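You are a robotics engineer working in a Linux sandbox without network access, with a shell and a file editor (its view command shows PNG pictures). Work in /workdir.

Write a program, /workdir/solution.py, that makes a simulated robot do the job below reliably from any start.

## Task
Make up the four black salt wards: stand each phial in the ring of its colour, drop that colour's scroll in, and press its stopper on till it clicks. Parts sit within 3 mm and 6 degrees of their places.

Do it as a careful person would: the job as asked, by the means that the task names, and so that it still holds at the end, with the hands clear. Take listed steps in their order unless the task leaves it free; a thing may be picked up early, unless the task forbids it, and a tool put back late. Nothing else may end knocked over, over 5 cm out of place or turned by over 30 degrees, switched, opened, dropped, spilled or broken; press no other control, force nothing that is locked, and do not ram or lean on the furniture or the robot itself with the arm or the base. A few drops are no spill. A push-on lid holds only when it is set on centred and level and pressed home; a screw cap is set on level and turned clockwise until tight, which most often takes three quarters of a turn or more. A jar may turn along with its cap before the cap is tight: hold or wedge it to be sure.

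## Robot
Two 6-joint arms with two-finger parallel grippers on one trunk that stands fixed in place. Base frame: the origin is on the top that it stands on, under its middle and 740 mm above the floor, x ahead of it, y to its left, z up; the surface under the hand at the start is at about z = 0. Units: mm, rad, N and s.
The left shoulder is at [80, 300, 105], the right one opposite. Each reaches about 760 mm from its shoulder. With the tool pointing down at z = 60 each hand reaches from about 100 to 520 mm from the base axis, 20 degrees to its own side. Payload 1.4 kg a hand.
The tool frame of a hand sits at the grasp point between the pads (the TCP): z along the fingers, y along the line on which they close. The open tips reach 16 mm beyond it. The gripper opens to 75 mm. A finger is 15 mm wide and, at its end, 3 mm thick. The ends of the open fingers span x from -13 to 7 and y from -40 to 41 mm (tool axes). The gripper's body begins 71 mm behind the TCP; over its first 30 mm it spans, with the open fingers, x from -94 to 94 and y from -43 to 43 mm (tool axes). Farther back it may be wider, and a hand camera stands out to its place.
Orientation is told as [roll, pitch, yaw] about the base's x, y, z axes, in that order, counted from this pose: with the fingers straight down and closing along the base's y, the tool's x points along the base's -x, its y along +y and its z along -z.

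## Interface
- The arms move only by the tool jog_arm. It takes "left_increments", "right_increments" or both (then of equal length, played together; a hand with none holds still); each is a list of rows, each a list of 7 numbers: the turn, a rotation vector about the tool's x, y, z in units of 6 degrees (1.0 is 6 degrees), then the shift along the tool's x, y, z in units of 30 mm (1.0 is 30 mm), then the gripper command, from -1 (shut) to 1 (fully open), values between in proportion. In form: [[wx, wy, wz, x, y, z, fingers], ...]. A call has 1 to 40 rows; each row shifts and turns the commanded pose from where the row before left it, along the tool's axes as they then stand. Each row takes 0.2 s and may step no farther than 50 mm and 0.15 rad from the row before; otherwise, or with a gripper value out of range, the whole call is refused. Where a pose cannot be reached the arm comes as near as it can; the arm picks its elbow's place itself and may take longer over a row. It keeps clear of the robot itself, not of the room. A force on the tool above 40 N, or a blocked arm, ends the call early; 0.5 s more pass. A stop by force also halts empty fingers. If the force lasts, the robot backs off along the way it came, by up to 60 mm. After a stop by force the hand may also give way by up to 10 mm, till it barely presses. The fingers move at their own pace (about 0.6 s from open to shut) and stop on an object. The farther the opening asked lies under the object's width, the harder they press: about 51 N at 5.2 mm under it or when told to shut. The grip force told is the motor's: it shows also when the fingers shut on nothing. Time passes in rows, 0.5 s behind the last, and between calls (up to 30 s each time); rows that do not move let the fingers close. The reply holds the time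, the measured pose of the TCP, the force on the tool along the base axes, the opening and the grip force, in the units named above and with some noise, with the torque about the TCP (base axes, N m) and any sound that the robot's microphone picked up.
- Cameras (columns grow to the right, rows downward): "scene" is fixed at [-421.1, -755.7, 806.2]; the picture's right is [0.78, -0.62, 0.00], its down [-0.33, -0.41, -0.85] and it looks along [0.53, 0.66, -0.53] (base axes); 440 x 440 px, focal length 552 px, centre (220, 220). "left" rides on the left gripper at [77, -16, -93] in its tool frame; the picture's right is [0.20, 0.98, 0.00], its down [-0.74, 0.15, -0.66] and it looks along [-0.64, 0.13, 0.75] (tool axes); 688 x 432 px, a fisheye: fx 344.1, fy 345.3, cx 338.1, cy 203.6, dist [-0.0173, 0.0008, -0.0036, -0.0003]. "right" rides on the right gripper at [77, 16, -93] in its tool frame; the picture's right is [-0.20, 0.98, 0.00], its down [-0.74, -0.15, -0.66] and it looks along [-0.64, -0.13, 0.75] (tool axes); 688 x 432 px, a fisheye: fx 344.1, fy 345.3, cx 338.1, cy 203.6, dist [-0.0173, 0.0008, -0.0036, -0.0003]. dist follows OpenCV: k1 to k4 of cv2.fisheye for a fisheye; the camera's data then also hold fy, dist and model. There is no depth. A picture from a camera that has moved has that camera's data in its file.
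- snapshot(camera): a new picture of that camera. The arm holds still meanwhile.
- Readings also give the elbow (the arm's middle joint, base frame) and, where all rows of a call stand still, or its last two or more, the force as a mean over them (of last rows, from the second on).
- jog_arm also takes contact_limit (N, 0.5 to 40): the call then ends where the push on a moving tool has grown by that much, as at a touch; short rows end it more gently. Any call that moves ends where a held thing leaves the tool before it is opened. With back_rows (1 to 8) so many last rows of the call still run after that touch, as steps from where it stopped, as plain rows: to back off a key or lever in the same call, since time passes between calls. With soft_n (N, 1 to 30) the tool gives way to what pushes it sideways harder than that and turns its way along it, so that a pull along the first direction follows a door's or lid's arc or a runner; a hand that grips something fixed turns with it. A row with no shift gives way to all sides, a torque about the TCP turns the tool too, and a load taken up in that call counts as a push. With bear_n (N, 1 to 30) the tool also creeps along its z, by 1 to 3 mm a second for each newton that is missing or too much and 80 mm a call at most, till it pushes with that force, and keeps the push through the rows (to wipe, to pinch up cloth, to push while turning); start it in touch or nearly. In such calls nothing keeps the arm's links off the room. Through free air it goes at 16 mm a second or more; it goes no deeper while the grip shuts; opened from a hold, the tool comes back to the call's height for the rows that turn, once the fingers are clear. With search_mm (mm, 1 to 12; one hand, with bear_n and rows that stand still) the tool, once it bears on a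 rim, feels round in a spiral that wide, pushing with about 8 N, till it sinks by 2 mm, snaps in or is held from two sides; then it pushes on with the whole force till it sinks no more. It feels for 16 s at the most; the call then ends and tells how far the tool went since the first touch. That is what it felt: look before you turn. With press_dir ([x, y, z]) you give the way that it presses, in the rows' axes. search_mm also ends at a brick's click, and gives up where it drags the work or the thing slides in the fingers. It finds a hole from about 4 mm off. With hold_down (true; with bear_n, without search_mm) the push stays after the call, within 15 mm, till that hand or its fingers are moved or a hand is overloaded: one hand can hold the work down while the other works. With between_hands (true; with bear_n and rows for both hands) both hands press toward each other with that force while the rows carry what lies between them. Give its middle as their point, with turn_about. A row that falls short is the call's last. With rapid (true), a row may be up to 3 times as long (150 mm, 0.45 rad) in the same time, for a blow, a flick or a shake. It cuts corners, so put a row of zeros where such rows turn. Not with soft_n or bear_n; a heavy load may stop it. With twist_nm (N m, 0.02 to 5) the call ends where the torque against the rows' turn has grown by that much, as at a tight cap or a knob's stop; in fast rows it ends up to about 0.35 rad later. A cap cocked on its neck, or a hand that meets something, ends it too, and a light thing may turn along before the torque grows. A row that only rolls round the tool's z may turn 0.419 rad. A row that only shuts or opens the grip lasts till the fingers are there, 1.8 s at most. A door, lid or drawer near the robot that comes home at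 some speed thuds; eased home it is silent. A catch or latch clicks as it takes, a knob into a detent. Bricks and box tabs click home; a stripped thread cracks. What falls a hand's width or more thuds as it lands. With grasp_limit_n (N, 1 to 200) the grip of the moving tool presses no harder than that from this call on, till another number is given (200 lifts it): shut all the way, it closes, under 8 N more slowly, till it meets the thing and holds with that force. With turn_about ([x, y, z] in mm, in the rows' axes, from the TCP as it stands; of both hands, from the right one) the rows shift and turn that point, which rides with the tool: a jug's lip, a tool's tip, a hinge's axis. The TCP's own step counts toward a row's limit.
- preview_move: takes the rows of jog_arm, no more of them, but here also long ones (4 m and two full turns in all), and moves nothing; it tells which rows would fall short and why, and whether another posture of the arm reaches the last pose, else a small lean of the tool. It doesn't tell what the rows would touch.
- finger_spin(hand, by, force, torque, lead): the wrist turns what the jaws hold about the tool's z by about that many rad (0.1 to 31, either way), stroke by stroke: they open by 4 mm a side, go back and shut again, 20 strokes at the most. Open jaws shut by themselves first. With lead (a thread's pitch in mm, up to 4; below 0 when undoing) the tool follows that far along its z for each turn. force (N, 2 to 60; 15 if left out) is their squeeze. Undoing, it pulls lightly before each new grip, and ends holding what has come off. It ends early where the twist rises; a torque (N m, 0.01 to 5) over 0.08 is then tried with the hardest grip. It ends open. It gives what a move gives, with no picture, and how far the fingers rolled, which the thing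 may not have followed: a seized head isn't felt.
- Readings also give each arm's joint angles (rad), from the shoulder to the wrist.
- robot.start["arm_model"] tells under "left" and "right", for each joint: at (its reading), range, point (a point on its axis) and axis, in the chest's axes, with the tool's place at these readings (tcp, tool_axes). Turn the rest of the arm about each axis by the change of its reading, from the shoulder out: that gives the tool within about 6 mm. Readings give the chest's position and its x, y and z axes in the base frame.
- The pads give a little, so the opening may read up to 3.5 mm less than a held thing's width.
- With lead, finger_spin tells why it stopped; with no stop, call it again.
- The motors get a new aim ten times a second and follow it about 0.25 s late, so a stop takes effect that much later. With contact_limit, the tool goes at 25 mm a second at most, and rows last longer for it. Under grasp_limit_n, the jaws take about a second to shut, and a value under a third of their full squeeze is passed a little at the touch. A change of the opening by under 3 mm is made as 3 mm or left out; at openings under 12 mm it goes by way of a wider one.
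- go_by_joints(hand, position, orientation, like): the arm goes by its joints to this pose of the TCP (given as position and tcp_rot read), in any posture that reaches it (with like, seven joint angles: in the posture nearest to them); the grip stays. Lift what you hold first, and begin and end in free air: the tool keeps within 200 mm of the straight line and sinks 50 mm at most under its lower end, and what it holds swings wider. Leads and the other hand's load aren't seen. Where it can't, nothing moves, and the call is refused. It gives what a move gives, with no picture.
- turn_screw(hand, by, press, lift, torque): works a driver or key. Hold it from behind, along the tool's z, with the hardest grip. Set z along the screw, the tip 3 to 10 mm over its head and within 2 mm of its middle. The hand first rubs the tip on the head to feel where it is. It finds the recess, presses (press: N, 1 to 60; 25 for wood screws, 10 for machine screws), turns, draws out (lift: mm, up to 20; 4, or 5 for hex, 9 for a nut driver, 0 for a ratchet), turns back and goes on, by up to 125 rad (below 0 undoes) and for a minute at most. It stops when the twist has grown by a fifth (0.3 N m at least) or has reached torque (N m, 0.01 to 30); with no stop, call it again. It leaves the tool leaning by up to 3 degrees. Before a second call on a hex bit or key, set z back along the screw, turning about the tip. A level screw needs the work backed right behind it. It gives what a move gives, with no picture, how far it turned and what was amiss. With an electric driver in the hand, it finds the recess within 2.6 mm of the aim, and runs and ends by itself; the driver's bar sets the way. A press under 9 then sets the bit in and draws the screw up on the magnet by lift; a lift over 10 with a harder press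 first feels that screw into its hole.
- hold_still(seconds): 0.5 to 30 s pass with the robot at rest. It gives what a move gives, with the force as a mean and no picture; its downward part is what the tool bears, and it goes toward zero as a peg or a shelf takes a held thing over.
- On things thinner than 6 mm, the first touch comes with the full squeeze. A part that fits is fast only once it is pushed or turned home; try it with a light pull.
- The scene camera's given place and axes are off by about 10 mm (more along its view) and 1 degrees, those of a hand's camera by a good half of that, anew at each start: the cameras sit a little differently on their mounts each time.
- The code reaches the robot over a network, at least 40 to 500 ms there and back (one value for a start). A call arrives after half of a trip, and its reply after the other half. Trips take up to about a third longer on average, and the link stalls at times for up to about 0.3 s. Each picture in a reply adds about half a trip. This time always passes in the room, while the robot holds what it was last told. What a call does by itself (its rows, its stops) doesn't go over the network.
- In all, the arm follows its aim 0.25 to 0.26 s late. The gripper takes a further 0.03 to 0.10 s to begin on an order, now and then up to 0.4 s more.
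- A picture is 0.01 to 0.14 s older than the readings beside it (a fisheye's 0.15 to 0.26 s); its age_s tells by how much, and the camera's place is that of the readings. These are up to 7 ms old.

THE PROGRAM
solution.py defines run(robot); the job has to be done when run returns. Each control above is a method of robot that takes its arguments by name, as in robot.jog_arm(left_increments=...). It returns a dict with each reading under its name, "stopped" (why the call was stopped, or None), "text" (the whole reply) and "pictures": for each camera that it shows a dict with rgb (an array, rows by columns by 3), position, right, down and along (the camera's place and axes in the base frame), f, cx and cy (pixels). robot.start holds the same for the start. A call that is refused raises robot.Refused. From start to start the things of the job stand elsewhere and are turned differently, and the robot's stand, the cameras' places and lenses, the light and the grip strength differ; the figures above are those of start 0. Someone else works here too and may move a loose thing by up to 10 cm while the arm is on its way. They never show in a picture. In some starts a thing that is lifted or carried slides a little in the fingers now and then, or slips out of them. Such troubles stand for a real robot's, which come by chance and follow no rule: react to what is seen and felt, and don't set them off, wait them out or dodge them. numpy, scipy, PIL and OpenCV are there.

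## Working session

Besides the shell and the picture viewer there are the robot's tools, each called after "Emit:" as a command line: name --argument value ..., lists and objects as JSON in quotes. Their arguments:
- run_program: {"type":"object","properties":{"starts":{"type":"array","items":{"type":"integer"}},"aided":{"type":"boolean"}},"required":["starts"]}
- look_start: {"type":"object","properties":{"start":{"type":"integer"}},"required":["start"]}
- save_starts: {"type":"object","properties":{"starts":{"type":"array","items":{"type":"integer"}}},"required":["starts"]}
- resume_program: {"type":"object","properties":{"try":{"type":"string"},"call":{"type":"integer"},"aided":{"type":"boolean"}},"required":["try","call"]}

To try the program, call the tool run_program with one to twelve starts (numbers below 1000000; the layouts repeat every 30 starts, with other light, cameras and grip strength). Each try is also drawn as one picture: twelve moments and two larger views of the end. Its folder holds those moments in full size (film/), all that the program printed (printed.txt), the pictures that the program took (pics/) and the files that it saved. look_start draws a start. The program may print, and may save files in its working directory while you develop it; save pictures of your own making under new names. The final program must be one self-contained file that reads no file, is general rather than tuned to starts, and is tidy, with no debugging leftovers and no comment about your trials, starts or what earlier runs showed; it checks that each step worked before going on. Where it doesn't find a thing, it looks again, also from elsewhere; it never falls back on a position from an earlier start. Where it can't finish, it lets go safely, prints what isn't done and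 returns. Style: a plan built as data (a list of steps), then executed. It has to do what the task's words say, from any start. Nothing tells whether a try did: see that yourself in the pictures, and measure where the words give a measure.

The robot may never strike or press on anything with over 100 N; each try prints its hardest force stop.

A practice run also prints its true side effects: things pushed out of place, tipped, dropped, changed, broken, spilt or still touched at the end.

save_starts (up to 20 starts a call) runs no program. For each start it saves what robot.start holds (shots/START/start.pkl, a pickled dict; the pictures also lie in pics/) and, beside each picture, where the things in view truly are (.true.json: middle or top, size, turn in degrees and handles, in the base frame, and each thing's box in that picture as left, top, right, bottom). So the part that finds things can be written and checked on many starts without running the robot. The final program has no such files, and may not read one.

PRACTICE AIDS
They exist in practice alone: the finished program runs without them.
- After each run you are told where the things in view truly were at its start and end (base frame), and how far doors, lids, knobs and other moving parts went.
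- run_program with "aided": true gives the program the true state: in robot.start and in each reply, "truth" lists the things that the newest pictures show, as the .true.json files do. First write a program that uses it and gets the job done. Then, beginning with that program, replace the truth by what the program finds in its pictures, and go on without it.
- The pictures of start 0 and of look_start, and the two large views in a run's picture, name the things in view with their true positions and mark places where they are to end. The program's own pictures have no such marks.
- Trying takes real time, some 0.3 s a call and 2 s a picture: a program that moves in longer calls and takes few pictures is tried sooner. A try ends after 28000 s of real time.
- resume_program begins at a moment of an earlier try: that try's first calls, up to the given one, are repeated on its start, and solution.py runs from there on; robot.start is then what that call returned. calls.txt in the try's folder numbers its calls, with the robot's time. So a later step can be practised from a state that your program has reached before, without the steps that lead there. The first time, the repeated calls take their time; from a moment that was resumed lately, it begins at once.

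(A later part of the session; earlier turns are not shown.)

```bash
cd /workdir && cat src/i_arm.py src/j_plan.py
```

```text
# ---------------------------------------------------------------- moving an arm

class Setback(Exception):
    """Something did not go as planned."""


class Lost(Setback):
    """Something is not to be found, even in pictures of the whole table."""


class Arm(ArmModel):
    """Moves an arm to true poses, in spite of its joints' softness and friction."""

    STIFFNESS = np.array([80, 80, 80, 10, 10, 10])
    FRICTION = np.array([0.22, 0.4, 0.33, 0.2, 0.25, 0.25]) * DEG
    STILL = 0.05 * DEG
    TOUCH = 8.0

    def __init__(self, robot, hand):
        super().__init__(hand, robot.start)
        self.robot, self.command, self.opening = robot, self.reading, self.width
        self.lead, self.slack = np.zeros((2, 6))
        self.sounds = ""

    @property
    def tool(self):
        return self.true_tool(self.q, self.ways, self.slack)

    @property
    def overhang(self):
        """About how far the load hangs below the fingertips."""
        return 2 * np.linalg.norm(self.load.centre) + 10 if self.load else 0

    def send(self, poses, **options):
        """Command these poses of the tool, in rows that aren't too long."""
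        rows = []
        for start, end in itertools.pairwise([self.command, *poses]):
            for pose in between(start, end, 35, 0.13):
                step, start = np.linalg.inv(start) @ pose, pose
                rows.append((pose, [*rotvec(step[:3, :3]) / (6 * DEG), *step[:3, 3] / 30, min(self.opening / 37.5 - 1, 1)]))
        for batch in itertools.batched(rows, 40):
            reply = self.robot.jog_arm(**{f"{self.hand}_increments": np.array([row for _, row in batch]).tolist()}, **options)
            self.note(reply)
            commands = [self.command, *(pose for pose, _ in batch)]
            self.command, self.sounds = commands[-1], self.sounds + str(reply.get("heard", ""))
            if "reach" in reply["text"] or "heard" in reply["text"] or reply["stopped"]: log("   TEXT", [l[:170] for l in reply["text"].splitlines() if not l.startswith(("left_", "right_", "chest", "head ", "t:")) and "joints allow" not in l])  # DBG
            short = re.search(r"out of reach\D*(\d+)", reply["text"])
            if reply["stopped"] or short:
                pressing = not reply["stopped"] and self.force > self.TOUCH
                self.command, self.lead = commands[int(short[1]) - 1] if pressing else self.reading, np.zeros(6)
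                raise Setback(f"the {self.hand} arm stopped short: {reply['stopped'] or 'out of reach'}")

    def follow(self, path, touching=False):
        """Move through these joint readings, leading each joint by what its friction holds back."""
        commands, anchor = [], self.q
        for q in [*path, path[-1]]:
            moved = abs(q - anchor) > self.STILL
            self.lead, anchor = np.where(moved, np.sign(q - anchor), self.lead), np.where(moved, q, anchor)
            commands.append(q + self.lead * self.FRICTION)
        self.send(self.chain.forward(np.array(commands))[0])
        if not touching:
            if self.force > self.TOUCH and np.linalg.norm((self.reading - self.command)[:3, 3]) > 14:
                raise Setback(f"something is in the {self.hand} arm's way")
            # Count the remaining error towards the command, so that the next move makes up for it.
            self.command = self.chain.forward(commands[-1] + 0.6 * (self.q - path[-1]))[0]

    def line(self, start, end, pace=10):
        """Joint readings along the straight way between two true poses, so many mm a row."""
        path = self.joints_for(between(start, end, pace, 0.06), self.ways, self.slack)
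        if self.chain.slack(path).min() < 0:
            raise Setback(f"a move is beyond the {self.hand} arm's reach")
        return path

    def move(self, pose, pace=10, touching=False):
        """Move the tool straight to a true pose."""
        path = self.line(self.tool, pose, pace)
        ways = np.where(abs(path - self.q) > self.STILL, np.sign(path - self.q), self.ways)
        self.follow(path - self.errors[2] * (ways - self.ways), touching)

    def miss(self, pose):
        """How far the lower end of the load, or else the tool, is from where this pose has it."""
        point = self.load.centre - self.load.axis * rest_height(self.load.kind, UP) if self.load else np.zeros(3)
        return apply(self.tool, point) - apply(pose, point)

    def settle(self, pose, tolerance):
        """Come down to a true pose with a run-up in every joint, again and again until it is met."""
        for _ in range(7):
            if np.linalg.norm(self.miss(pose) * [1, 1, 0.25]) < tolerance:
                break
            end, above = self.joints_for(np.array([pose, shifted(pose, 7 * UP)]), self.ways, self.slack)
            if self.chain.slack(np.array([end, above])).min() < 0:
                raise Setback(f"a move is beyond the {self.hand} arm's reach")
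            run_up = above - end
            run_up[[0, 4, 5]] = -0.7 * DEG
            end -= self.errors[2] * (-np.sign(run_up) - self.ways)
            self.follow(end + np.array([1, 1, 0.75, 0.5, 0.25, 0])[:, None] * run_up)
            log("      miss", (self.miss(pose) @ turn(self.chain.azimuth(pose[:3, 3]) * UP)).round(1))  # DBG

    def pressing(self, q, force, point=PAD):
        """The joint commands that press a point of the tool straight down with this force, from these readings."""
        tool, points, axes = self.chain.forward(q + self.errors[0])
        torques = np.cross(axes, apply(tool, point[None]) - points) @ UP * -force / 1000
        return q + torques / self.STIFFNESS

    def bear(self, q, force):
        """Press the load straight down with this force, from these joint readings."""
        start = self.chain.inverse(self.command[None])[0]
        path = np.linspace(start, self.pressing(q, force, self.load.centre) + self.lead * self.FRICTION, 7)[1:]
        if self.chain.slack(path).min() < 0:
            raise Setback(f"the {self.hand} arm cannot press here")
        self.send(self.chain.forward(np.vstack([path, path[-1:]]))[0])

    def grip(self, opening, force=200):
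        self.opening = opening
        self.send([self.command], grasp_limit_n=force)

    def snapshot(self):
        return View(self.robot.snapshot(camera=self.hand)["pictures"][self.hand], self)

    def polar(self, azimuth, radius, height, lean, spin=0):
        """The joint angles for a tool pose given round this arm's waist, in mm and degrees."""
        place = self.chain.base + radius * bearing(azimuth * DEG) + height * UP
        return self.chain.inverse(frame(attitude((azimuth + spin) * DEG, lean * DEG), place)[None])[0]

    def joint_line(self, corners):
        """Rows of joint angles along straight lines between these."""
        path = []
        for start, end in itertools.pairwise(corners):
            tools = self.chain.forward(np.linspace(start, end, 9))[0]
            length = np.linalg.norm(np.diff(tools[:, :3, 3], axis=0), axis=1).max() * 8
            angle = np.linalg.norm(rotvec(tools[1:, :3, :3] @ np.swapaxes(tools[:-1, :3, :3], 1, 2)), axis=1).max() * 8
            path += list(np.linspace(start, end, int(max(length / 28, angle / 0.1, abs(end - start).max() / 0.1)) + 2)[1:])
# ---------------------------------------------------------------- choosing grasps and ways

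@dataclass
class Grip:
    """How a kind of part is held: where along its axis, how far along the fingers, how hard, and from how far."""
    height: float
    depth: float
    force: float
    rise: float


GRIPS = {"phial": Grip(25, 7, 30, 50), "scroll": Grip(14, 7, 12, 35), "stopper": Grip(0.5, 10, 200, 35)}
LEANS, HEADINGS = np.arange(-180, 180, 5) * DEG, np.arange(0, 360, 12) * DEG
DETOURS = [(25, 0), (60, 0), (100, 0), (25, 40), (60, 50), (100, 70), (70, 120), (130, 130), (0, 80)]
LIFTS = np.array([[0, 0, 15, 0, 0, 0], [0, 0, 32, 0, 0, 0], [0, 14, 0, 0, 0, 0], [0, 14, 20, 0, 0, 0]]) * DEG
HOP_COST, DRAG = 5.0, 24.0
PRESSES = (5, 11, 18, 25, 31, 37)

# Tool poses round each arm's waist: azimuth, radius, height, lean and spin.
SURVEY = {
    "right": [(0, 320, 160, 10, 0), (-35, 320, 160, 10, 0), (-65, 170, 150, 0, -10), (-25, 150, 150, 0, 0),
              (15, 150, 150, 0, 0), (50, 150, 150, 0, 10), (75, 170, 150, 0, -45), (55, 320, 160, 10, 0),
              (25, 330, 160, 10, 40), (25, 340, 130, 0, -20), (-5, 340, 160, 10, 0), (0, 300, 170, 30, 0),
              (-30, 220, 170, 10, 0)],
    "left": [(0, 338, 170, 12, 0), (-5, 300, 170, 10, 35), (-8, 200, 160, 0, 45), (-15, 190, 160, 0, -10),
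             (-50, 190, 160, 0, 0), (-70, 190, 160, 0, 40), (-55, 300, 170, 10, 0), (-30, 320, 170, 10, -40),
             (-25, 300, 180, 30, 0), (-10, 260, 170, 10, 40)],
}
PARKED = {"left": (0, 150, 230, 25, 0), "right": (-45, 150, 230, 25, 0)}
RESTING = {"left": (-40, 150, 230, 25, 0), "right": (40, 150, 230, 25, 0)}


def diameter(kind):
    return 2 * max(radius for radius, _ in BODIES[kind])


def open_width(kind):
    return diameter(kind) + 18


def backed(poses, by):
    return poses @ frame(position=-by * UP)


def grasp_poses(thing, axes):
    """Tool poses with these axes that hold the thing, with the fingertips off its floor."""
    grip = GRIPS[thing.kind]
    poses = frame(axes, thing.centre + grip.height * thing.axis - grip.depth * axes[..., 2])
    tips = np.array(list(itertools.product(FINGER_OUTLINE[1:3, 0], np.array([-0.5, 0.5]) * open_width(thing.kind), [16])))
    poses[..., 2, 3] += np.maximum(thing.floor + 2.5 - apply(poses, tips)[..., 2].min(-1), 0)
    return poses


def holding_poses(load, target, axes):
    """Tool poses, as near to these axes as may be, that bring the load to the target."""
    axes = align(axes @ load.axis, target.axis) @ axes
    return frame(axes, target.centre - axes @ load.centre)


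@dataclass
class Hop:
    """One pick and place: the arm, its grasp, where the part is to go and whether that is its goal."""
    arm: Arm
    thing: Thing
    grasp: np.ndarray
    target: Thing
    final: bool
    cost: float


class Planner:
    def __init__(self, world):
        self.world = world
        self.tried = []

    def own_room(self, arm, q, width, parked=True):
        """For each row of joint angles, the least room between the arm and the rest of the robot.

        The other arm may count as parked. The robot stops some way short of itself, so the last millimetres count little.
        """
        middles, radii = arm_balls(arm, q, width, as_read=True)
        links, other = radii == LINK, self.world.arms[1 - self.world.arms.index(arm)]
        gaps = [PEDESTAL.distance(middles - base) for base in (arm.chain.base, other.chain.base)]
        gaps += [np.linalg.norm(middles[:, :, None] - middles[:, None, links][:, :, :4], axis=-1).min(-1) - 40]
        (centres,), sizes = arm_balls(other, (other.polar(*PARKED[other.hand]) if parked else other.q)[None], other.width)
        bulk = cKDTree(np.vstack([centres[sizes > 15], centres[0]])).query(middles, distance_upper_bound=160)[0] - 50
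        gaps = np.min([np.where(links, np.inf, np.min(gaps, 0)), bulk, TRUNK.distance(middles) + 14], 0) - radii
        return np.maximum(gaps - np.minimum(radii, 17), gaps / 8).min(-1)

    def clearances(self, arm, q, width, ignored=(), load=None, parked=False):
        """For each row of joint angles, the least room round the arm; the fingertips may come nearer to floors."""
        world = self.world
        middles, radii = arm_balls(arm, q, width, load)
        floors = np.min([middles[..., 2], *(box.distance(middles) for box in world.boxes.values())], 0)
        room = [np.where(radii < 4, 4 * floors - 3 * radii, floors), world.left_limit - middles[..., 1] + 15]
        room += [Rod.round(thing).distance(middles) for thing in world.things.values()
                 if thing.kind != "ring" and thing.key not in ignored]
        room += [world.leaflet.distance(middles) + 3] if world.leaflet else []
        return np.minimum((np.min(room, 0) - radii).min(-1), self.own_room(arm, q, width, parked))

    def rate(self, arm, poses, thing):
        """The cost of taking or leaving the thing with each of these tool poses; infinite where that won't do.

        A pose like one that has been tried in vain costs more.
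        """
        rise, flat = GRIPS[thing.kind].rise, poses.reshape(-1, 4, 4)
        costs = np.full(len(flat), np.inf)
        ignored = [key for key, other in self.world.things.items() if other.colour == thing.colour
                   and (key == thing.key or np.linalg.norm((other.centre - thing.centre)[:2]) < 10)]
        rows = np.flatnonzero((flat[:, 2, 2] < -0.15) & (abs(flat[:, 2, 1]) < 0.4))
        q = [arm.joints_for(p) for p in (flat[rows], backed(flat[rows], rise), shifted(flat[rows], 0.8 * rise * UP))]
        pressed = thing.kind == "stopper" and thing.floor > 2 * HOLDER[2]
        q = np.array(q + [arm.pressing(q[0], PRESSES[-2] * pressed)])
        slack = arm.chain.slack(q).min(0)
        rows, q, slack = rows[slack > 3 * DEG], q[:, slack > 3 * DEG], slack[slack > 3 * DEG]
        if len(rows):
            room = np.minimum(*(self.clearances(arm, part, open_width(thing.kind), ignored, parked=True) for part in q[:2]))
            if pressed:
                room = np.minimum(room, self.own_room(arm, q[3], diameter(thing.kind)))
            lean = np.arctan2(-flat[rows, 2, 0], -flat[rows, 2, 2])
            cost = ((lean - 20 * DEG) / (18 * DEG)) ** 2 + (np.maximum(14 - room, 0) / 6) ** 2 + 3 * np.maximum(2.5 - room, 0)
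            cost += (np.maximum(12 * DEG - slack, 0) / (7 * DEG)) ** 2 + (flat[rows, 2, 1] / 0.2) ** 2
            cost += (((q[0] - arm.ready)[:, 4:] / [50 * DEG, 110 * DEG]) ** 2).sum(1)
            for pose in (pose for hand, key, pose in self.tried if (hand, key) == (arm, thing.key)):
                cost += 2.5 * np.exp(-(((flat[rows] - pose) / [0.5, 0.5, 0.5, 30]) ** 2).sum((1, 2)))
            costs[rows] = np.where(room > 0, cost, np.inf)
        return costs.reshape(poses.shape[:-2])

    def station(self, thing):
        """For each arm and lean to the thing's axis, the cost of its best grasp; also those grasps."""
        poses = grasp_poses(thing, attitude(HEADINGS[None], LEANS[:, None], thing.axis))
        costs = np.array([self.rate(arm, poses, thing) for arm in self.world.arms])
        return costs.min(2), poses[np.arange(len(LEANS)), costs.argmin(2)]

    def openness(self, thing, spots):
        """How much room a part would have at these places on the table."""
        world = self.world
        room = [np.linalg.norm((spots - other.centre)[:, :2], axis=1) - 15
                for other in world.things.values() if other.key != thing.key]
        room += [1.5 * abs(box.footprint(spots)) if name == "stopper board" else box.footprint(spots)
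                 for name, box in world.boxes.items()]
        room += [PEDESTAL.distance(spots - arm.chain.base) for arm in world.arms]
        return np.min(room + ([world.leaflet.distance(spots) - 40] if world.leaflet else []), 0)

    def free_spots(self, thing, count):
        """Well spread, roomy places between the boards' middles, or on a board, to set a part down."""
        ys = [box.pose[1, 3] for box in self.world.boxes.values()]
        spots = np.array(list(itertools.product(np.arange(200, 480, 15.0), np.arange(min(ys) - 60, max(ys) - 60, 15.0), [0])))
        room, chosen = self.openness(thing, spots), []
        while len(chosen) < count and room.max() > 28:
            chosen.append(spots[room.argmax()])
            room[np.linalg.norm(spots - chosen[-1], axis=1) < 90] = 0
        return [spot + self.world.floor_at(spot) * UP for spot in chosen]

    def drag(self, thing):
        """An arm (or None), a tool pose that sets its fingertips astride a part's top, and a short way into the open."""
        world, ways = self.world, DRAG * bearing(HEADINGS)
        body = Rod.round(thing).balls()[:, :3] + ways[:, None]
        solids = [Rod.round(other) for other in world.things.values() if other.kind != "ring" and other.key != thing.key]
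        solids += [box for box in world.boxes.values() if box.size[2] > thing.floor + 5]
        room = np.min([solid.distance(body) for solid in filter(None, [*solids, world.leaflet])], (0, 2))
        way, axes = ways[room.argmax()], attitude(HEADINGS[None], LEANS[:, None], thing.axis).reshape(-1, 3, 3)
        axes = axes[axes[:, 2, 2] < -0.85]
        poses = frame(axes, thing.centre - (0.9 * rest_height(thing.kind, -thing.axis) + 16) * axes[..., 2])
        options = [(-np.inf, None, None)]
        for arm in world.arms:
            q = np.array([arm.joints_for(shifted(poses, shift)) for shift in (0 * way, way, 35 * UP)])
            rows = np.flatnonzero(arm.chain.slack(q).min(0) > 5 * DEG)
            if len(rows):
                room = np.min([self.clearances(arm, part[rows], diameter(thing.kind) / 2, [thing.key], parked=True) for part in q], 0)
                options += [(min(gap, 6) - 6 * abs(pose[2, 1]), arm, pose) for gap, pose in zip(room, poses[rows]) if gap > 0]
        return *max(options, key=lambda option: option[0])[1:], way

    def first_hop(self, thing, goal):
        """The first of the hops that bring a part to its goal most easily, by way of free spots if need be."""
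        departure, grasps = self.station(thing)
        onward = [(self.station(goal)[0] * (2.5 if thing.kind == "phial" else 1), goal, None)]
        if (departure + onward[0][0]).min() > HOP_COST + 1:
            axes = [UP] if thing.upright else [UP, *bearing(np.arange(0, 360, 60) * DEG)]
            axes += [-UP] if thing.axis[2] < -0.3 else []
            stops = [Thing.resting(*thing.key, spot, spot[2], axis) for spot in self.free_spots(thing, 5) for axis in axes]
            stations = [self.station(stop) for stop in stops]
            tips = range(-3, 4) if thing.kind == "stopper" else [0]
            for _ in range(3):
                best = np.min([costs for costs, *_ in onward], 0)
                onward = onward[:1] + [(np.roll(costs, tip, 1) + 0.15 * tip ** 2 + (costs + best).min() + HOP_COST, stop, np.roll(poses, tip, 1))
                                       for stop, (costs, poses) in zip(stops, stations) for tip in tips]
        totals = departure + np.array([costs for costs, *_ in onward])
        choice, hand, lean = np.unravel_index(totals.argmin(), totals.shape)
        _, target, poses = onward[choice]
        grasp = grasps[hand, lean]
        if choice:
            target = Thing.resting(*thing.key, target.centre, target.floor, poses[hand, lean, :3, :3] @ grasp[:3, :3].T @ thing.axis)
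        log("   hop", thing, HANDS[hand], "lean", round(LEANS[lean] / DEG), "cost", totals.min().round(1), "direct", (departure + onward[0][0]).min().round(1), "to", target.state.round(1))  # DBG
        return Hop(self.world.arms[hand], thing, grasp, target, choice == 0, totals.min())

    def placings(self, arm, target):
        """The cost of the best tool pose that brings the arm's load to the target, and that pose."""
        pose = holding_poses(arm.load, target, arm.tool[:3, :3])
        axes = turn(np.arange(0, 360, 6)[:, None] * DEG * target.axis) @ pose[:3, :3]
        poses = frame(axes, target.centre - axes @ arm.load.centre)
        costs = self.rate(arm, poses, target)
        return costs.min(), poses[costs.argmin()]

    def placing(self, arm, target):
        cost, pose = self.placings(arm, target)
        if not np.isfinite(cost):
            raise Setback(f"there is no room to put the {target}")
        self.tried.append((arm, target.key, pose))
        return pose

    def refuge(self, arm):
        """The easiest way to leave the arm's load on a free spot."""
        axes = [UP, *bearing(np.arange(0, 360, 45) * DEG)]
        for gap in (0, 12, 35):
            stops = [Thing.resting(*arm.load.key, spot, spot[2] + gap, axis)
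                     for spot in self.free_spots(arm.load, 8) for axis in axes]
            costs = [self.placings(arm, stop)[0] + 30 * (not stop.upright) for stop in stops]
            if np.isfinite(costs).any():
                return stops[np.argmin(costs)]
        raise Setback(f"there is no room to set the {arm.load} down")

    def roomy(self, arm, pose, room=15):
        """Whether the arm reaches this pose with room to spare, once the other arm is out of the way."""
        q = arm.joints_for(pose[None])
        return arm.chain.slack(q)[0] > 3 * DEG and self.clearances(arm, q, arm.opening, load=arm.load, parked=True)[0] > room

    def vantages(self, place):
        """Arms and tool poses from which a camera has a good view of a place, the handiest first."""
        found = []
        for arm, spin in itertools.product(self.world.arms, (0, 45, -45)):
            heading, radius = arm.chain.azimuth(place) + spin * DEG, np.linalg.norm((place - arm.chain.base)[:2])
            for back, height, lean in ((50, 150, 10), (90, 170, 15), (70, 220, 15), (150, 200, 25), (220, 240, 25)):
                pose = frame(attitude(heading, lean * DEG), place * [1, 1, 0] - back * bearing(heading) + (height + arm.overhang) * UP)
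                if self.roomy(arm, pose):
                    found.append((np.linalg.norm((pose - arm.tool)[:3, 3]) + radius + back + abs(spin), arm, pose))
                    break
        return [(arm, pose) for _, arm, pose in sorted(found, key=lambda vantage: vantage[0])]

    def route(self, arm, goal):
        """Rows of joint angles that lead to the goal with the most room, by way of raised poses; a phial is tipped little."""
        def detours(q):
            pose = arm.chain.forward(q)[0]
            inward = -bearing(arm.chain.azimuth(pose[:3, 3]))
            vias = arm.chain.inverse(np.array([shifted(pose, up * UP + pull * inward) for up, pull in DETOURS]))
            vias = np.vstack([vias, q - LIFTS])
            return [q, *vias[arm.chain.slack(vias) > 2 * DEG]]

        def tipping(q):
            return np.arccos(min(*arm.true_tool(q, 0)[:, 2, :3] @ arm.load.axis, 1)) / DEG

        if not np.isfinite(goal).all():
            raise Setback(f"a pose is beyond the {arm.hand} arm's reach")
        width = max(arm.width, arm.opening)
        ends = np.array([arm.q, goal])
        room_at_ends = self.clearances(arm, ends, width, load=arm.load)
        wanted, allowances = min(22, *np.maximum(room_at_ends, 0) + 6), np.array([max(12, 6 - room_at_ends[0]), 12])
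        options = [np.array([arm.q, first, second, goal]) for first in detours(arm.q) for second in detours(goal)]
        options.sort(key=lambda corners: np.linalg.norm(np.diff(arm.chain.forward(corners)[0][:, :3, 3], axis=0), axis=1).sum())
        best = -np.inf, None
        for corners in options:
            path = arm.joint_line(corners)
            fine = np.vstack([path, (path[1:] + path[:-1]) / 2])
            gaps = np.linalg.norm(arm.chain.forward(fine)[0][:, None, :3, 3] - arm.chain.forward(ends)[0][:, :3, 3], axis=2)
            room = (self.clearances(arm, fine, width, load=arm.load) + (allowances * np.exp(-gaps / 25)).max(1)).min()
            if arm.load and arm.load.kind == "phial":
                room = min(room, 25 + max(20, tipping(ends)) - tipping(path))
            best = max(best, (room, path), key=lambda option: option[0])
            if room > wanted:
                break
        log("   route room", round(best[0], 1), "rows", len(best[1]))  # DBG
        if best[0] < 2:
            raise Setback(f"the {arm.hand} arm finds no free way")
        return best[1]
```

```bash
cd /workdir && cat src/k_job.py src/z_run.py
```

```text
# ---------------------------------------------------------------- the job

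ASIDE = [(0, 0), (0, 0), (1.2, 0), (-1.2, 0), (0, 1), (0, -1), (2.4, 0), (-2.4, 0)]


class Job:
    def __init__(self, robot):
        self.arms = [Arm(robot, hand) for hand in HANDS]
        self.world = World(self.arms)
        self.planner = Planner(self.world)
        self.clicked = set()

    # Moving and looking

    def park(self, arm, poses=PARKED):
        q = arm.polar(*poses[arm.hand])
        if abs(arm.q - q).max() > 5 * DEG:
            arm.follow(self.planner.route(arm, q))

    def travel(self, arm, pose):
        self.park(self.arms[1 - self.arms.index(arm)])
        arm.slack = np.zeros(6)
        arm.follow(self.planner.route(arm, arm.joints_for(pose[None])[0]))

    def look(self, arm, strict=False):
        """Take a picture and take in what it shows."""
        view = arm.snapshot()
        if arm.load:
            load = view.find_load()
            if strict and not load:
                raise Setback(f"the {arm.load} does not show in the hand")
            arm.load = view.load = load or arm.load
        self.world.observe(view)
        arm.slack = view.slack
        return view

    def survey(self):
        for arm in reversed(self.arms):
            views = []
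            with contextlib.suppress(Setback):
                for pose in SURVEY[arm.hand]:
                    arm.follow(arm.joint_line([arm.q, arm.polar(*pose)]))
                    views.append(arm.snapshot())
                arm.follow(arm.joint_line([arm.q, arm.polar(*PARKED[arm.hand])]))
            arm.find_fingers(views or [arm.snapshot()])
            log("fingers", (arm.mount - arm.told_mount)[:3, 3].round(1))  # DBG
            self.world.views += views
        self.world.take_stock()

    def tour(self, place):
        """Yield pictures of a place from several sides, then of the whole table."""
        stops = [] if place is None else self.planner.vantages(place)[:4]
        stops += [(arm, shifted(arm.true_tool(arm.polar(*pose), 0), arm.overhang * UP))
                  for arm in reversed(self.arms) for pose in SURVEY[arm.hand]]
        for arm, pose in stops:
            if self.planner.roomy(arm, pose):
                self.travel(arm, pose)
                yield self.look(arm)

    def locate(self, kind, colour):
        """A part's pose; if that isn't known, the part is looked for from at least two sides."""
        world, key, views = self.world, (kind, colour), []
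        last = world.last_seen.get(key)
        for view in () if key in world.things else self.tour(last and last.centre):
            views.append(view)
            log("  locate", key, last and last.centre)  # DBG
            if len(views) > 1:
                world.search(views[-6:], world.loose(colour), 0.5 if len(views) > 3 else 0.65)
            home = world.home(*key)
            if home and key not in world.things and world.votes(home, views) > 1:
                world.things[key] = home
            if key in world.things:
                break
        if key not in world.things:
            # It may have been taken for another part of its colour.
            for other in world.loose(colour):
                world.forget(other)
            world.search(views, world.loose(colour), 0.45)
        if key not in world.things:
            raise Lost(f"the {colour} {kind} is nowhere to be seen")
        return world.things[key]

    def locate_holder(self):
        """Find the holder anew by its rings, and with it all that stands in it."""
        world, riders, views = self.world, self.world.riders, []
        log("  locate holder")  # DBG
        for view in self.tour(np.mean([thing.centre for thing in riders], 0) if riders else None):
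            views.append(view)
            world.boxes.pop("holder", None)
            for thing in riders:
                world.forget(thing.key)
            world.search(views[-6:], {("ring", colour) for colour in COLOURS}, 0.55)
            world.carry_along(riders)
            if world.fit_holder(views[-6:]):
                return
        raise Lost("the holder is nowhere to be seen")

    def inspect(self):
        """Look at the holder from several sides; find it anew if it has moved, and forget what has left it."""
        world, views = self.world, []
        if "holder" in world.boxes:
            views = list(itertools.islice(self.tour(world.boxes["holder"].pose[:3, 3]), 3))
        if len([view for view in world.views_of(world.riders) if view in views]) < 2:
            self.locate_holder()
            views = world.views[-2:]
        for thing in world.riders:
            if thing.kind != "ring" and world.votes(thing, views) < 0:
                log("  inspect forgets", thing)  # DBG
                world.forget(thing.key)

    # Handling a part

    def goal(self, kind, colour):
        """Where a part is to be let go."""
        if self.world.home(kind, colour) is None:
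            raise Setback(f"the {colour} {FITS[kind].taker} has left its place")
        taker = self.world.things[FITS[kind].taker, colour]
        mouth = taker.centre + taker.axis * BODIES[taker.kind][-1][1]
        return Thing(kind, colour, mouth + UP * (rest_height(kind, UP) - FITS[kind].entry))

    def recheck(self, arm, old):
        """A part's pose by a picture from just above it; it has to be about as thought."""
        self.look(arm)
        self.world.reconsider(self.world.things[old.key])
        thing = self.world.things.get(old.key)
        if thing and thing.kind == "scroll":
            thing = Thing(*old.key, thing.centre, thing.axis * np.copysign(1, thing.axis @ old.axis))
        if thing: log("   shift", (thing.state - old.state).round(2), "at", thing.state.round(2))  # DBG
        if not thing or np.linalg.norm(thing.centre - old.centre) > 8 or thing.axis @ old.axis < np.cos(12 * DEG):
            raise Setback(f"the {old} is not where it seemed")
        return thing

    def drag(self, thing):
        """Pull a part that lies too close to something into the open."""
        arm, pose, way = self.planner.drag(thing)
        if arm is None or (thing.upright and thing.kind != "stopper"):
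            self.world.forget(thing.key)
            raise Setback(f"no grasp brings the {thing} to its place")
        log("   drag", thing, arm.hand, pose[:3, 2].round(2), way.round(1))  # DBG
        arm.opening = diameter(thing.kind) / 2
        self.travel(arm, shifted(pose, 35 * UP))
        pose = shifted(pose, self.recheck(arm, thing).centre - thing.centre - 3 * UP)
        self.world.forget(thing.key)
        for gap in (20, 9):
            arm.move(shifted(pose, gap * UP))
        arm.follow(np.vstack([arm.line(arm.tool, pose, 3), arm.line(pose, shifted(pose, way), 4)]), touching=True)
        log("   dragged", arm.miss(pose).round(1), arm.force, arm.width)  # DBG
        arm.move(shifted(arm.tool, 35 * UP))

    def pick(self, hop):
        arm, grip, world, key = hop.arm, GRIPS[hop.thing.kind], self.world, hop.thing.key
        self.planner.tried.append((arm, key, hop.grasp))
        arm.opening = open_width(hop.thing.kind)
        self.travel(arm, backed(hop.grasp, grip.rise))
        thing = self.recheck(arm, hop.thing)
        grasp = grasp_poses(thing, align(hop.thing.axis, thing.axis) @ hop.grasp[:3, :3])
        for share in (0.6, 0.3, 0.12):
            arm.move(backed(grasp, share * grip.rise))
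        arm.move(grasp, touching=True)
        log("   at grasp", (arm.miss(grasp) @ grasp[:3, :3]).round(1))  # DBG
        world.forget(key)
        arm.grip(0, grip.force)
        log("   gripped", arm.width, arm.reply[f"{arm.hand}_grip_force"], (arm.miss(grasp) @ grasp[:3, :3]).round(1))  # DBG
        if not -5 < arm.width - diameter(thing.kind) < 2:
            raise Setback(f"the fingers missed the {thing}")
        load = thing.carried(np.linalg.inv(arm.tool))
        arm.load = Thing(*key, load.centre * [1, 0, 1], unit(load.axis * [1, 0, 1]))
        while (rest := thing.centre[2] + 0.8 * grip.rise - arm.load.carried(arm.tool).centre[2]) > 10:
            arm.move(shifted(arm.tool, rest * UP))
            self.look(arm, strict=True)

    def release(self, arm):
        """Let the load go and back away from it."""
        left, arm.load = arm.load.carried(arm.tool), None
        self.world.last_seen[left.key] = left
        arm.grip(open_width(left.kind))
        arm.move(backed(arm.tool, GRIPS[left.kind].rise))

    def set_down(self, arm, target):
        """Leave the load on a free spot."""
        pose = self.planner.placing(arm, target)
        self.travel(arm, shifted(pose, 0.8 * GRIPS[target.kind].rise * UP))
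        self.look(arm)
        pose = holding_poses(arm.load, target, pose[:3, :3])
        for gap in (14, 6):
            arm.move(shifted(pose, gap * UP))
        arm.move(shifted(pose, -UP), 3, touching=True)
        log("   set down", arm.miss(pose).round(1), arm.force)  # DBG
        self.release(arm)
        self.locate(*target.key)

    def fetch(self, kind, colour):
        """Take a part in a hand that can bring it to its goal."""
        for _ in range(5):
            target = self.goal(kind, colour)
            arm = next((arm for arm in self.arms if arm.load), None)
            if arm is None:
                thing = self.locate(kind, colour)
                ends = (1, -1) if kind == "scroll" and not thing.upright else (1,)
                hop = min((self.planner.first_hop(Thing(kind, colour, thing.centre, end * thing.axis), target)
                           for end in ends), key=lambda hop: hop.cost)
                if not np.isfinite(hop.cost):
                    self.drag(thing)
                    continue
                self.pick(hop)
                if hop.final:
                    return hop.arm
                self.set_down(hop.arm, hop.target)
            elif np.isfinite(self.planner.placings(arm, target)[0]):
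                return arm
            else:
                self.set_down(arm, self.planner.refuge(arm))
        raise Setback(f"the {colour} {kind} won't come to lie well")

    def aim(self, arm, pose, aside=(0, 0)):
        """The tool pose like this one that brings the load to its goal, moved outward and sideways by so much."""
        pose = holding_poses(arm.load, self.goal(*arm.load.key), pose[:3, :3])
        log("   aim", arm.miss(pose).round(1), "lean", round(np.arccos(-pose[2, 2]) / DEG), self.goal(*arm.load.key).centre.round(1))  # DBG
        return shifted(pose, turn(arm.chain.azimuth(pose[:3, 3]) * UP) @ [*aside, 0])

    def approach(self, arm):
        """Bring the load over its opening, making sure that this is still there; returns the tool's pose for its goal."""
        world, (kind, colour), fit = self.world, arm.load.key, FITS[arm.load.kind]

        def votes():
            view = self.look(arm, strict=True)
            return world.votes(world.things[fit.taker, colour], [view])

        for inspected in (False, True):
            pose = self.planner.placing(arm, self.goal(kind, colour))
            hover = shifted(pose, (fit.entry + 16) * UP)
            afar = backed(hover, 50)
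            self.travel(arm, afar if self.planner.roomy(arm, afar, 5) else hover)
            trust = votes()
            if trust >= 0 or inspected:
                arm.move(shifted(self.aim(arm, pose), (fit.entry + 12) * UP))
                trust += 2 * votes()
            log("   trust", trust)  # DBG
            if trust > 0 or inspected:
                return pose
            self.inspect()

    def insert(self, arm):
        """Lower the load into its opening, aiming a little aside if it catches; returns the tool's pose for its goal."""
        pose, fit, arm.sounds = self.approach(arm), FITS[arm.load.kind], ""
        for aside in ASIDE:
            pose = self.aim(arm, pose, aside)
            arm.settle(shifted(pose, (fit.entry + 4) * UP), fit.tolerance)
            arm.move(shifted(arm.tool, -(arm.miss(pose)[2] - fit.entry + 8) * UP), 4, touching=True)
            log("   entering", aside, (arm.miss(pose) @ turn(arm.chain.azimuth(pose[:3, 3]) * UP) - fit.entry * UP).round(1), round(arm.force, 1))  # DBG
            if arm.miss(pose)[2] < fit.entry - 4.3:
                return pose
            arm.move(shifted(pose, (fit.entry + 16) * UP))
            self.look(arm, strict=True)
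        trouble = Setback(f"the {arm.load} won't go into the {fit.taker}")
        self.let_go()
        raise trouble

    def confirm(self, arm, kind, colour):
        """Make sure that a picture, from here or from farther back, shows the part in its place."""
        world = self.world
        home = world.things[kind, colour] = world.home(kind, colour)
        farther = itertools.islice(self.tour(home.centre), 3)
        if not any(world.votes(home, [view]) > 0 for view in itertools.chain([self.look(arm)], farther)):
            world.forget(home.key)
            raise Setback(f"the {home} is not in its place")
        log("   in place", (home.state - home.expected).round(2))  # DBG

    # The steps

    def stand(self, arm, pose):
        arm.move(shifted(arm.tool, -(arm.miss(pose)[2] - 0.5) * UP), 5, touching=True)
        log("   down", arm.miss(pose).round(1), round(arm.force, 1))  # DBG
        if arm.miss(pose)[2] > 8:
            raise Setback(f"the {arm.load} jams in its ring")
        self.release(arm)

    def drop(self, arm, pose):
        arm.move(shifted(arm.tool, -arm.miss(pose)[2] * UP), 5, touching=True)
        log("   down", arm.miss(pose).round(1), round(arm.force, 1))  # DBG
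        self.release(arm)

    def press(self, arm, pose):
        q = arm.line(arm.tool, shifted(arm.tool, -arm.miss(pose)[2] * UP))[-1]
        with contextlib.suppress(Setback):
            for force in itertools.takewhile(lambda _: "snap" not in arm.sounds, PRESSES):
                arm.bear(q, force)
                log("   bear", force, arm.miss(pose).round(1), arm.reply[f"{arm.hand}_contact_force"], arm.width, arm.sounds)  # DBG
                height = arm.miss(pose)[2]
                if height > 2.5 or (height < -8 and arm.force < 4):
                    break
        with contextlib.suppress(Setback):
            arm.bear(q, 0)
        log("   eased", arm.miss(pose).round(1), round(arm.force, 1))  # DBG
        if "snap" not in arm.sounds:
            raise Setback(f"the {arm.load} did not click")
        self.clicked.add(arm.load.colour)
        self.release(arm)

    def done(self, step):
        return self.world.at_home(step.kind, step.colour) and (step.action != "press" or step.colour in self.clicked)

    def carry_out(self, step):
        key = step.kind, step.colour
        self.let_go(keep=key)
        if self.world.home(*key) is None or "holder" not in self.world.boxes:
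            self.locate_holder()
        if not any(arm.load for arm in self.arms):
            self.locate(*key)
        if not self.done(step):
            arm = self.fetch(*key)
            getattr(self, step.action)(arm, self.insert(arm))
            self.confirm(arm, *key)

    def recover(self):
        """After a setback: give up a part that is no longer held, and get the hands into free air."""
        for arm in self.arms:
            if arm.load and not arm.width > diameter(arm.load.kind) - 5:
                self.world.last_seen[arm.load.key], arm.load = arm.load.carried(arm.tool), None
            if arm.load is None and arm.opening == 0:
                arm.grip(open_width("stopper"))
            raised = shifted(arm.tool, 35 * UP)
            for pose in () if arm.tool[2, 3] > 140 else [raised] if arm.load else [backed(arm.tool, 40), raised]:
                with contextlib.suppress(Setback):
                    arm.move(pose, touching=True)
                    break

    def let_go(self, keep=None):
        """Set down whatever else is in a hand."""
        for arm in self.arms:
            if arm.load and arm.load.key != keep:
                self.set_down(arm, self.planner.refuge(arm))

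    def abandon(self):
        """Lower what could not be set down on a free spot until it rests on something, and let it go."""
        for arm in (arm for arm in self.arms if arm.load):
            load = arm.load.carried(arm.tool)
            with contextlib.suppress(Setback):
                arm.send([shifted(arm.reading, (self.world.floor_at(load.centre) - load.floor) * UP)], contact_limit=6)
            self.release(arm)
# ---------------------------------------------------------------- the plan

@dataclass(frozen=True)
class Step:
    action: str
    kind: str
    colour: str


PLAN = [Step(action, kind, colour) for action, kind in (("stand", "phial"), ("drop", "scroll"), ("press", "stopper"))
        for colour in COLOURS]
ROUNDS, ATTEMPTS = 5, 4


def attempt(robot, task, *arguments):
    """Run a task; returns the trouble that stopped it, if any. A fit that breaks down on a poor picture is one too."""
    try:
        task(*arguments)
    except (Setback, robot.Refused, ValueError, LookupError, cv2.error) as trouble:
        if not isinstance(trouble, Setback): import traceback; log(traceback.format_exc())  # DBG
        print(f"setback: {trouble}")
        log("  SETBACK", trouble)  # DBG
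        return trouble
    return None


def due(job, step):
    """Whether the step is the next one for its ward."""
    return step is next((other for other in PLAN if other.colour == step.colour and not job.done(other)), None)


def persist(robot, job, step):
    """Try a step until it is done; after every second setback, set the part down and check the holder."""
    for number in range(1, ATTEMPTS + 1):
        log(step.action, step.colour, len(robot.calls))  # DBG
        trouble = attempt(robot, job.carry_out, step)
        if trouble:
            attempt(robot, job.recover)
        if trouble and number % 2 == 0:
            attempt(robot, job.let_go)
            attempt(robot, job.inspect)
        if isinstance(trouble, Lost) or not due(job, step):
            break


def run(robot):
    robot = Recorder(robot)  # DBG
    try: main(robot)  # DBG
    except Exception: import traceback; log(traceback.format_exc()); print(traceback.format_exc())  # DBG
    finally: robot.save()  # DBG
def main(robot):  # DBG
    job = Job(robot)
    attempt(robot, job.survey)
    for _ in range(ROUNDS):
        for step in PLAN:
            if due(job, step):
                persist(robot, job, step)
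        attempt(robot, job.let_go)
        attempt(robot, job.inspect)
        if all(job.done(step) for step in PLAN):
            break
    attempt(robot, job.abandon)
    for poses, arm in itertools.product((PARKED, RESTING), job.arms):
        attempt(robot, job.park, arm, poses)
    for step in PLAN:
        if not job.done(step):
            print(f"not done: {step.action} the {step.colour} {step.kind}")
    log("LEFT", [(step.kind, step.colour) for step in PLAN if not job.done(step)])  # DBG
```

```bash
cd /workdir && head -60 runs/024_start144/log.txt | cut -c1-200; grep -n "yellow phial" runs/024_start144/log.txt | grep -v votes| head; ls runs/024_start144/pics | head -5; ls runs/024_start144/pics | wc -l; cat runs/024_start144/printed.txt | tail; tail -5 runs/024_start134/log.txt; tail -8 runs/024_start137/log.txt; ls -la runs/024_start13{4,7} runs/024_start144 runs/024_start131| head -60
```

```text
fingers [-5.8  5.8  0.7]
fingers [-4.5  1.8  5.3]
   board phial board 1.02
   board stopper board 0.63
   leaflet 1.32
   found red stopper 0.94 [ 396.36 -247.05   32.      0.      0.      1.  ]
   found red ring 0.89 [375.03 123.44  32.     0.     0.     1.  ]
   found red phial 0.86 [448.33 336.05  60.     0.     0.     1.  ]
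   found red scroll 0.82 [159.11 -94.12  18.05   0.     0.     1.  ]
   found green stopper 0.89 [400.78 -53.23  14.     0.     0.     1.  ]
   found green ring 0.87 [266.63 114.69  32.     0.     0.     1.  ]
   found green scroll 0.81 [ 503.89 -269.8    36.05    0.      0.      1.  ]
   found green phial 0.8 [385.99 426.97  60.     0.     0.     1.  ]
   found blue ring 0.91 [429.25 127.8   32.     0.     0.     1.  ]
   found blue scroll 0.82 [363.01 -62.53  18.05   0.     0.     1.  ]
   found blue phial 0.81 [317.6  337.44  60.     0.     0.     1.  ]
   found yellow stopper 0.89 [ 555.93 -269.93   32.      0.      0.      1.  ]
   found yellow ring 0.88 [320.87 119.13  32.     0.     0.     1.  ]
   found yellow scroll 0.85 [ 558.81 -174.45   36.05    0.      0.      1.  ]
   found yellow phial 0.84 [254.78 427.72  60.     0.     0.     1.  ]
   found blue stopper 0.71 [ 265.5  -236.18   14.      0.      0.      1.  ]
   board phial board 1.04
   board stopper board 0.54
   leaflet 1.34
   found red stopper 0.94 [ 395.51 -247.01   32.      0.      0.      1.  ]
   found red phial 0.89 [451.7  339.91  60.     0.     0.     1.  ]
   found red ring 0.87 [376.34 124.07  32.     0.     0.     1.  ]
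   found red scroll 0.83 [158.4  -93.45  18.05   0.     0.     1.  ]
   found green stopper 0.9 [401.02 -52.66  14.     0.     0.     1.  ]
   found green ring 0.85 [267.24 114.82  32.     0.     0.     1.  ]
   found green phial 0.82 [387.3  430.68  60.     0.     0.     1.  ]
   found green scroll 0.8 [ 502.39 -269.98   36.05    0.      0.      1.  ]
   found blue ring 0.9 [430.16 128.25  32.     0.     0.     1.  ]
   found blue phial 0.85 [321.34 341.05  60.     0.     0.     1.  ]
   found blue scroll 0.83 [363.01 -61.83  18.05   0.     0.     1.  ]
   found yellow stopper 0.9 [ 554.32 -270.2    32.      0.      0.      1.  ]
   found yellow phial 0.89 [255.35 432.48  60.     0.     0.     1.  ]
   found yellow ring 0.87 [322.08 119.88  32.     0.     0.     1.  ]
   found yellow scroll 0.85 [ 557.36 -175.06   36.05    0.      0.      1.  ]
   found blue stopper 0.9 [ 264.79 -235.49   13.2    -1.      0.      0.  ]
stand red 49
   hop red phial left lean 20 cost 0.0 direct 0.0 to [375.6 124.4  61.    0.    0.    1. ]
   route room 29.1 rows 12
   view 23 rph:1 gph:1 [-0.01 -0.04 -0.02  0.02 -0.    0.06]
   shift [ 0.22  0.03 -0.    0.    0.   -0.  ] at [453.26 340.32  59.06  -0.    -0.01   1.  ]
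   at grasp [-0.5 -0.7  1.3]
   gripped 24.4 26.6 [-0.2  0.2  1.8]
   load (0, 0, 0) 0.95 0.93 [-0.1 -1.   0.2] 4.0
   view 24 gph:1 [ 0.02  0.02  0.01 -0.03 -0.03 -0.  ]
   route room 40.2 rows 11
   load (0, 0, 0) 0.7 0.93 [-0.1 -0.3 -0.3] 1.4
   view 25 rri:3 gst:1 bri:2 bsc:1 [ 0.04  0.03 -0.   -0.06  0.   -0.06]
   aim [-14.7   9.2  85.3] lean 20 [375.7 124.4  61.1]
   load (0, 0, 0) 0.74 0.91 [ 0.  -0.1 -0. ] 0.3
   view 26 rri:6 gst:1 bri:2 bsc:1 [ 0.02  0.05 -0.   -0.09 -0.01 -0.01]
   trust 3
   aim [ 0.5 -0.2 33.8] lean 20 [375.3 124.4  61.3]
      miss [ 0.1 -0.7  0.8]
      miss [-0.1 -0.2  0.5]
   entering (0, 0) [-0.4  0.2 -8.5] 0.6
20:   found yellow phial 0.84 [254.78 427.72  60.     0.     0.     1.  ]
37:   found yellow phial 0.89 [255.35 432.48  60.     0.     0.     1.  ]
145:   hop yellow phial left lean -180 cost inf direct inf to [321.3 120.5  61.5   0.    0.    1. ]
146:  SETBACK no grasp brings the yellow phial to its place
193:   found yellow phial 0.86 [257.02 441.1   50.     0.     0.     1.  ]
194:   hop yellow phial left lean -180 cost inf direct inf to [321.6 120.4  61.4   0.    0.    1. ]
195:  SETBACK no grasp brings the yellow phial to its place
248:   found yellow phial 0.86 [256.97 441.11  50.     0.     0.     1.  ]
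249:   hop yellow phial left lean -180 cost inf direct inf to [321.6 120.4  61.5   0.    0.    1. ]
250:  SETBACK no grasp brings the yellow phial to its place
000_left.json
000_left.png
000_right.json
000_right.png
000_scene.json
174
setback: no grasp brings the green phial to its place
setback: no grasp brings the green phial to its place
setback: no grasp brings the green phial to its place
setback: no grasp brings the green phial to its place
setback: no grasp brings the yellow phial to its place
setback: no grasp brings the yellow phial to its place
setback: no grasp brings the yellow phial to its place
drop yellow 216
   hop yellow scroll left lean -80 cost 22.1 direct 23.4 to [200.  228.    7.7  -0.5  -0.9  -0. ]
   hop yellow scroll right lean -75 cost 19.7 direct 32.2 to [200.   93.    7.7  -0.5  -0.9  -0. ]
   route room 33.4 rows 12
   view 69 rst:5 rri:2 gst:3 ysc:4 rph:2 [-0.06  0.03  0.02 -0.01 -0.01 -0.09]
   found green scroll 0.8 [ 273.69 -477.08    7.7     0.17    0.98    0.  ]
   shift [ 0.13  0.26 -0.28 -0.01  0.    0.01] at [ 274.31 -476.54    7.57   -0.13   -0.99   -0.  ]
   at grasp [ 0.  -0.5 -0.9]
   gripped 15.0 11.2 [0.8 0.  1.1]
   load (0, 0, 0) 0.82 0.97 [-0.4  0.2 -0.1] 1.9
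   view 52 rst:2 bst:1 [ 0.06  0.01 -0.   -0.04 -0.02 -0.03]
   route room 18.3 rows 31
   load (0, 0, 0) 0.9 0.96 [-0.   0.2  0.1] 1.6
runs/024_start131:
total 45092
drwxr-xr-x  4 agent agent     4096 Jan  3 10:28 .
drwxr-xr-x 98 agent agent     4096 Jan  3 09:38 ..
-rw-r--r--  1 agent agent 35000000 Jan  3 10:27 calls.00
-rw-r--r--  1 agent agent  9565816 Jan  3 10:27 calls.01
-rw-r--r--  1 agent agent     7422 Jan  1  1970 calls.txt
drwxr-xr-x  2 agent agent     4096 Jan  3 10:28 film
-rw-r--r--  1 agent agent  1428945 Jan  1  1970 film.png
-rw-r--r--  1 agent agent    21476 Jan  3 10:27 log.txt
drwxr-xr-x  2 agent agent    12288 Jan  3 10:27 pics
-rw-r--r--  1 agent agent      142 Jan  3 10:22 printed.txt
-rw-r--r--  1 agent agent   110279 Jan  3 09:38 solution.py

runs/024_start134:
total 148
drwxr-xr-x  4 agent agent   4096 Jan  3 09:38 .
drwxr-xr-x 98 agent agent   4096 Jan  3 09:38 ..
drwxr-xr-x  2 agent agent  12288 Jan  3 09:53 .link
-rw-r--r--  1 agent agent  12384 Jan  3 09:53 log.txt
drwxr-xr-x  2 agent agent   4096 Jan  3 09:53 pics
-rw-r--r--  1 agent agent      0 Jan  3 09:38 printed.txt
-rw-r--r--  1 agent agent 110279 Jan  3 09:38 solution.py

runs/024_start137:
total 148
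drwxr-xr-x  4 agent agent   4096 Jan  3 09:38 .
drwxr-xr-x 98 agent agent   4096 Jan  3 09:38 ..
drwxr-xr-x  2 agent agent  12288 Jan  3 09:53 .link
-rw-r--r--  1 agent agent  10250 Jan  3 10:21 log.txt
drwxr-xr-x  2 agent agent   4096 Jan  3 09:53 pics
-rw-r--r--  1 agent agent    142 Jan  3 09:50 printed.txt
-rw-r--r--  1 agent agent 110279 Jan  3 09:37 solution.py

runs/024_start144:
total 152
drwxr-xr-x  4 agent agent   4096 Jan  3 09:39 .
drwxr-xr-x 98 agent agent   4096 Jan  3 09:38 ..
drwxr-xr-x  2 agent agent  12288 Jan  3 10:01 .link
-rw-r--r--  1 agent agent  14577 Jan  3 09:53 log.txt
drwxr-xr-x  2 agent agent   4096 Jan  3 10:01 pics
-rw-r--r--  1 agent agent    381 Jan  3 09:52 printed.txt
-rw-r--r--  1 agent agent 110279 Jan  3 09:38 solution.py
```

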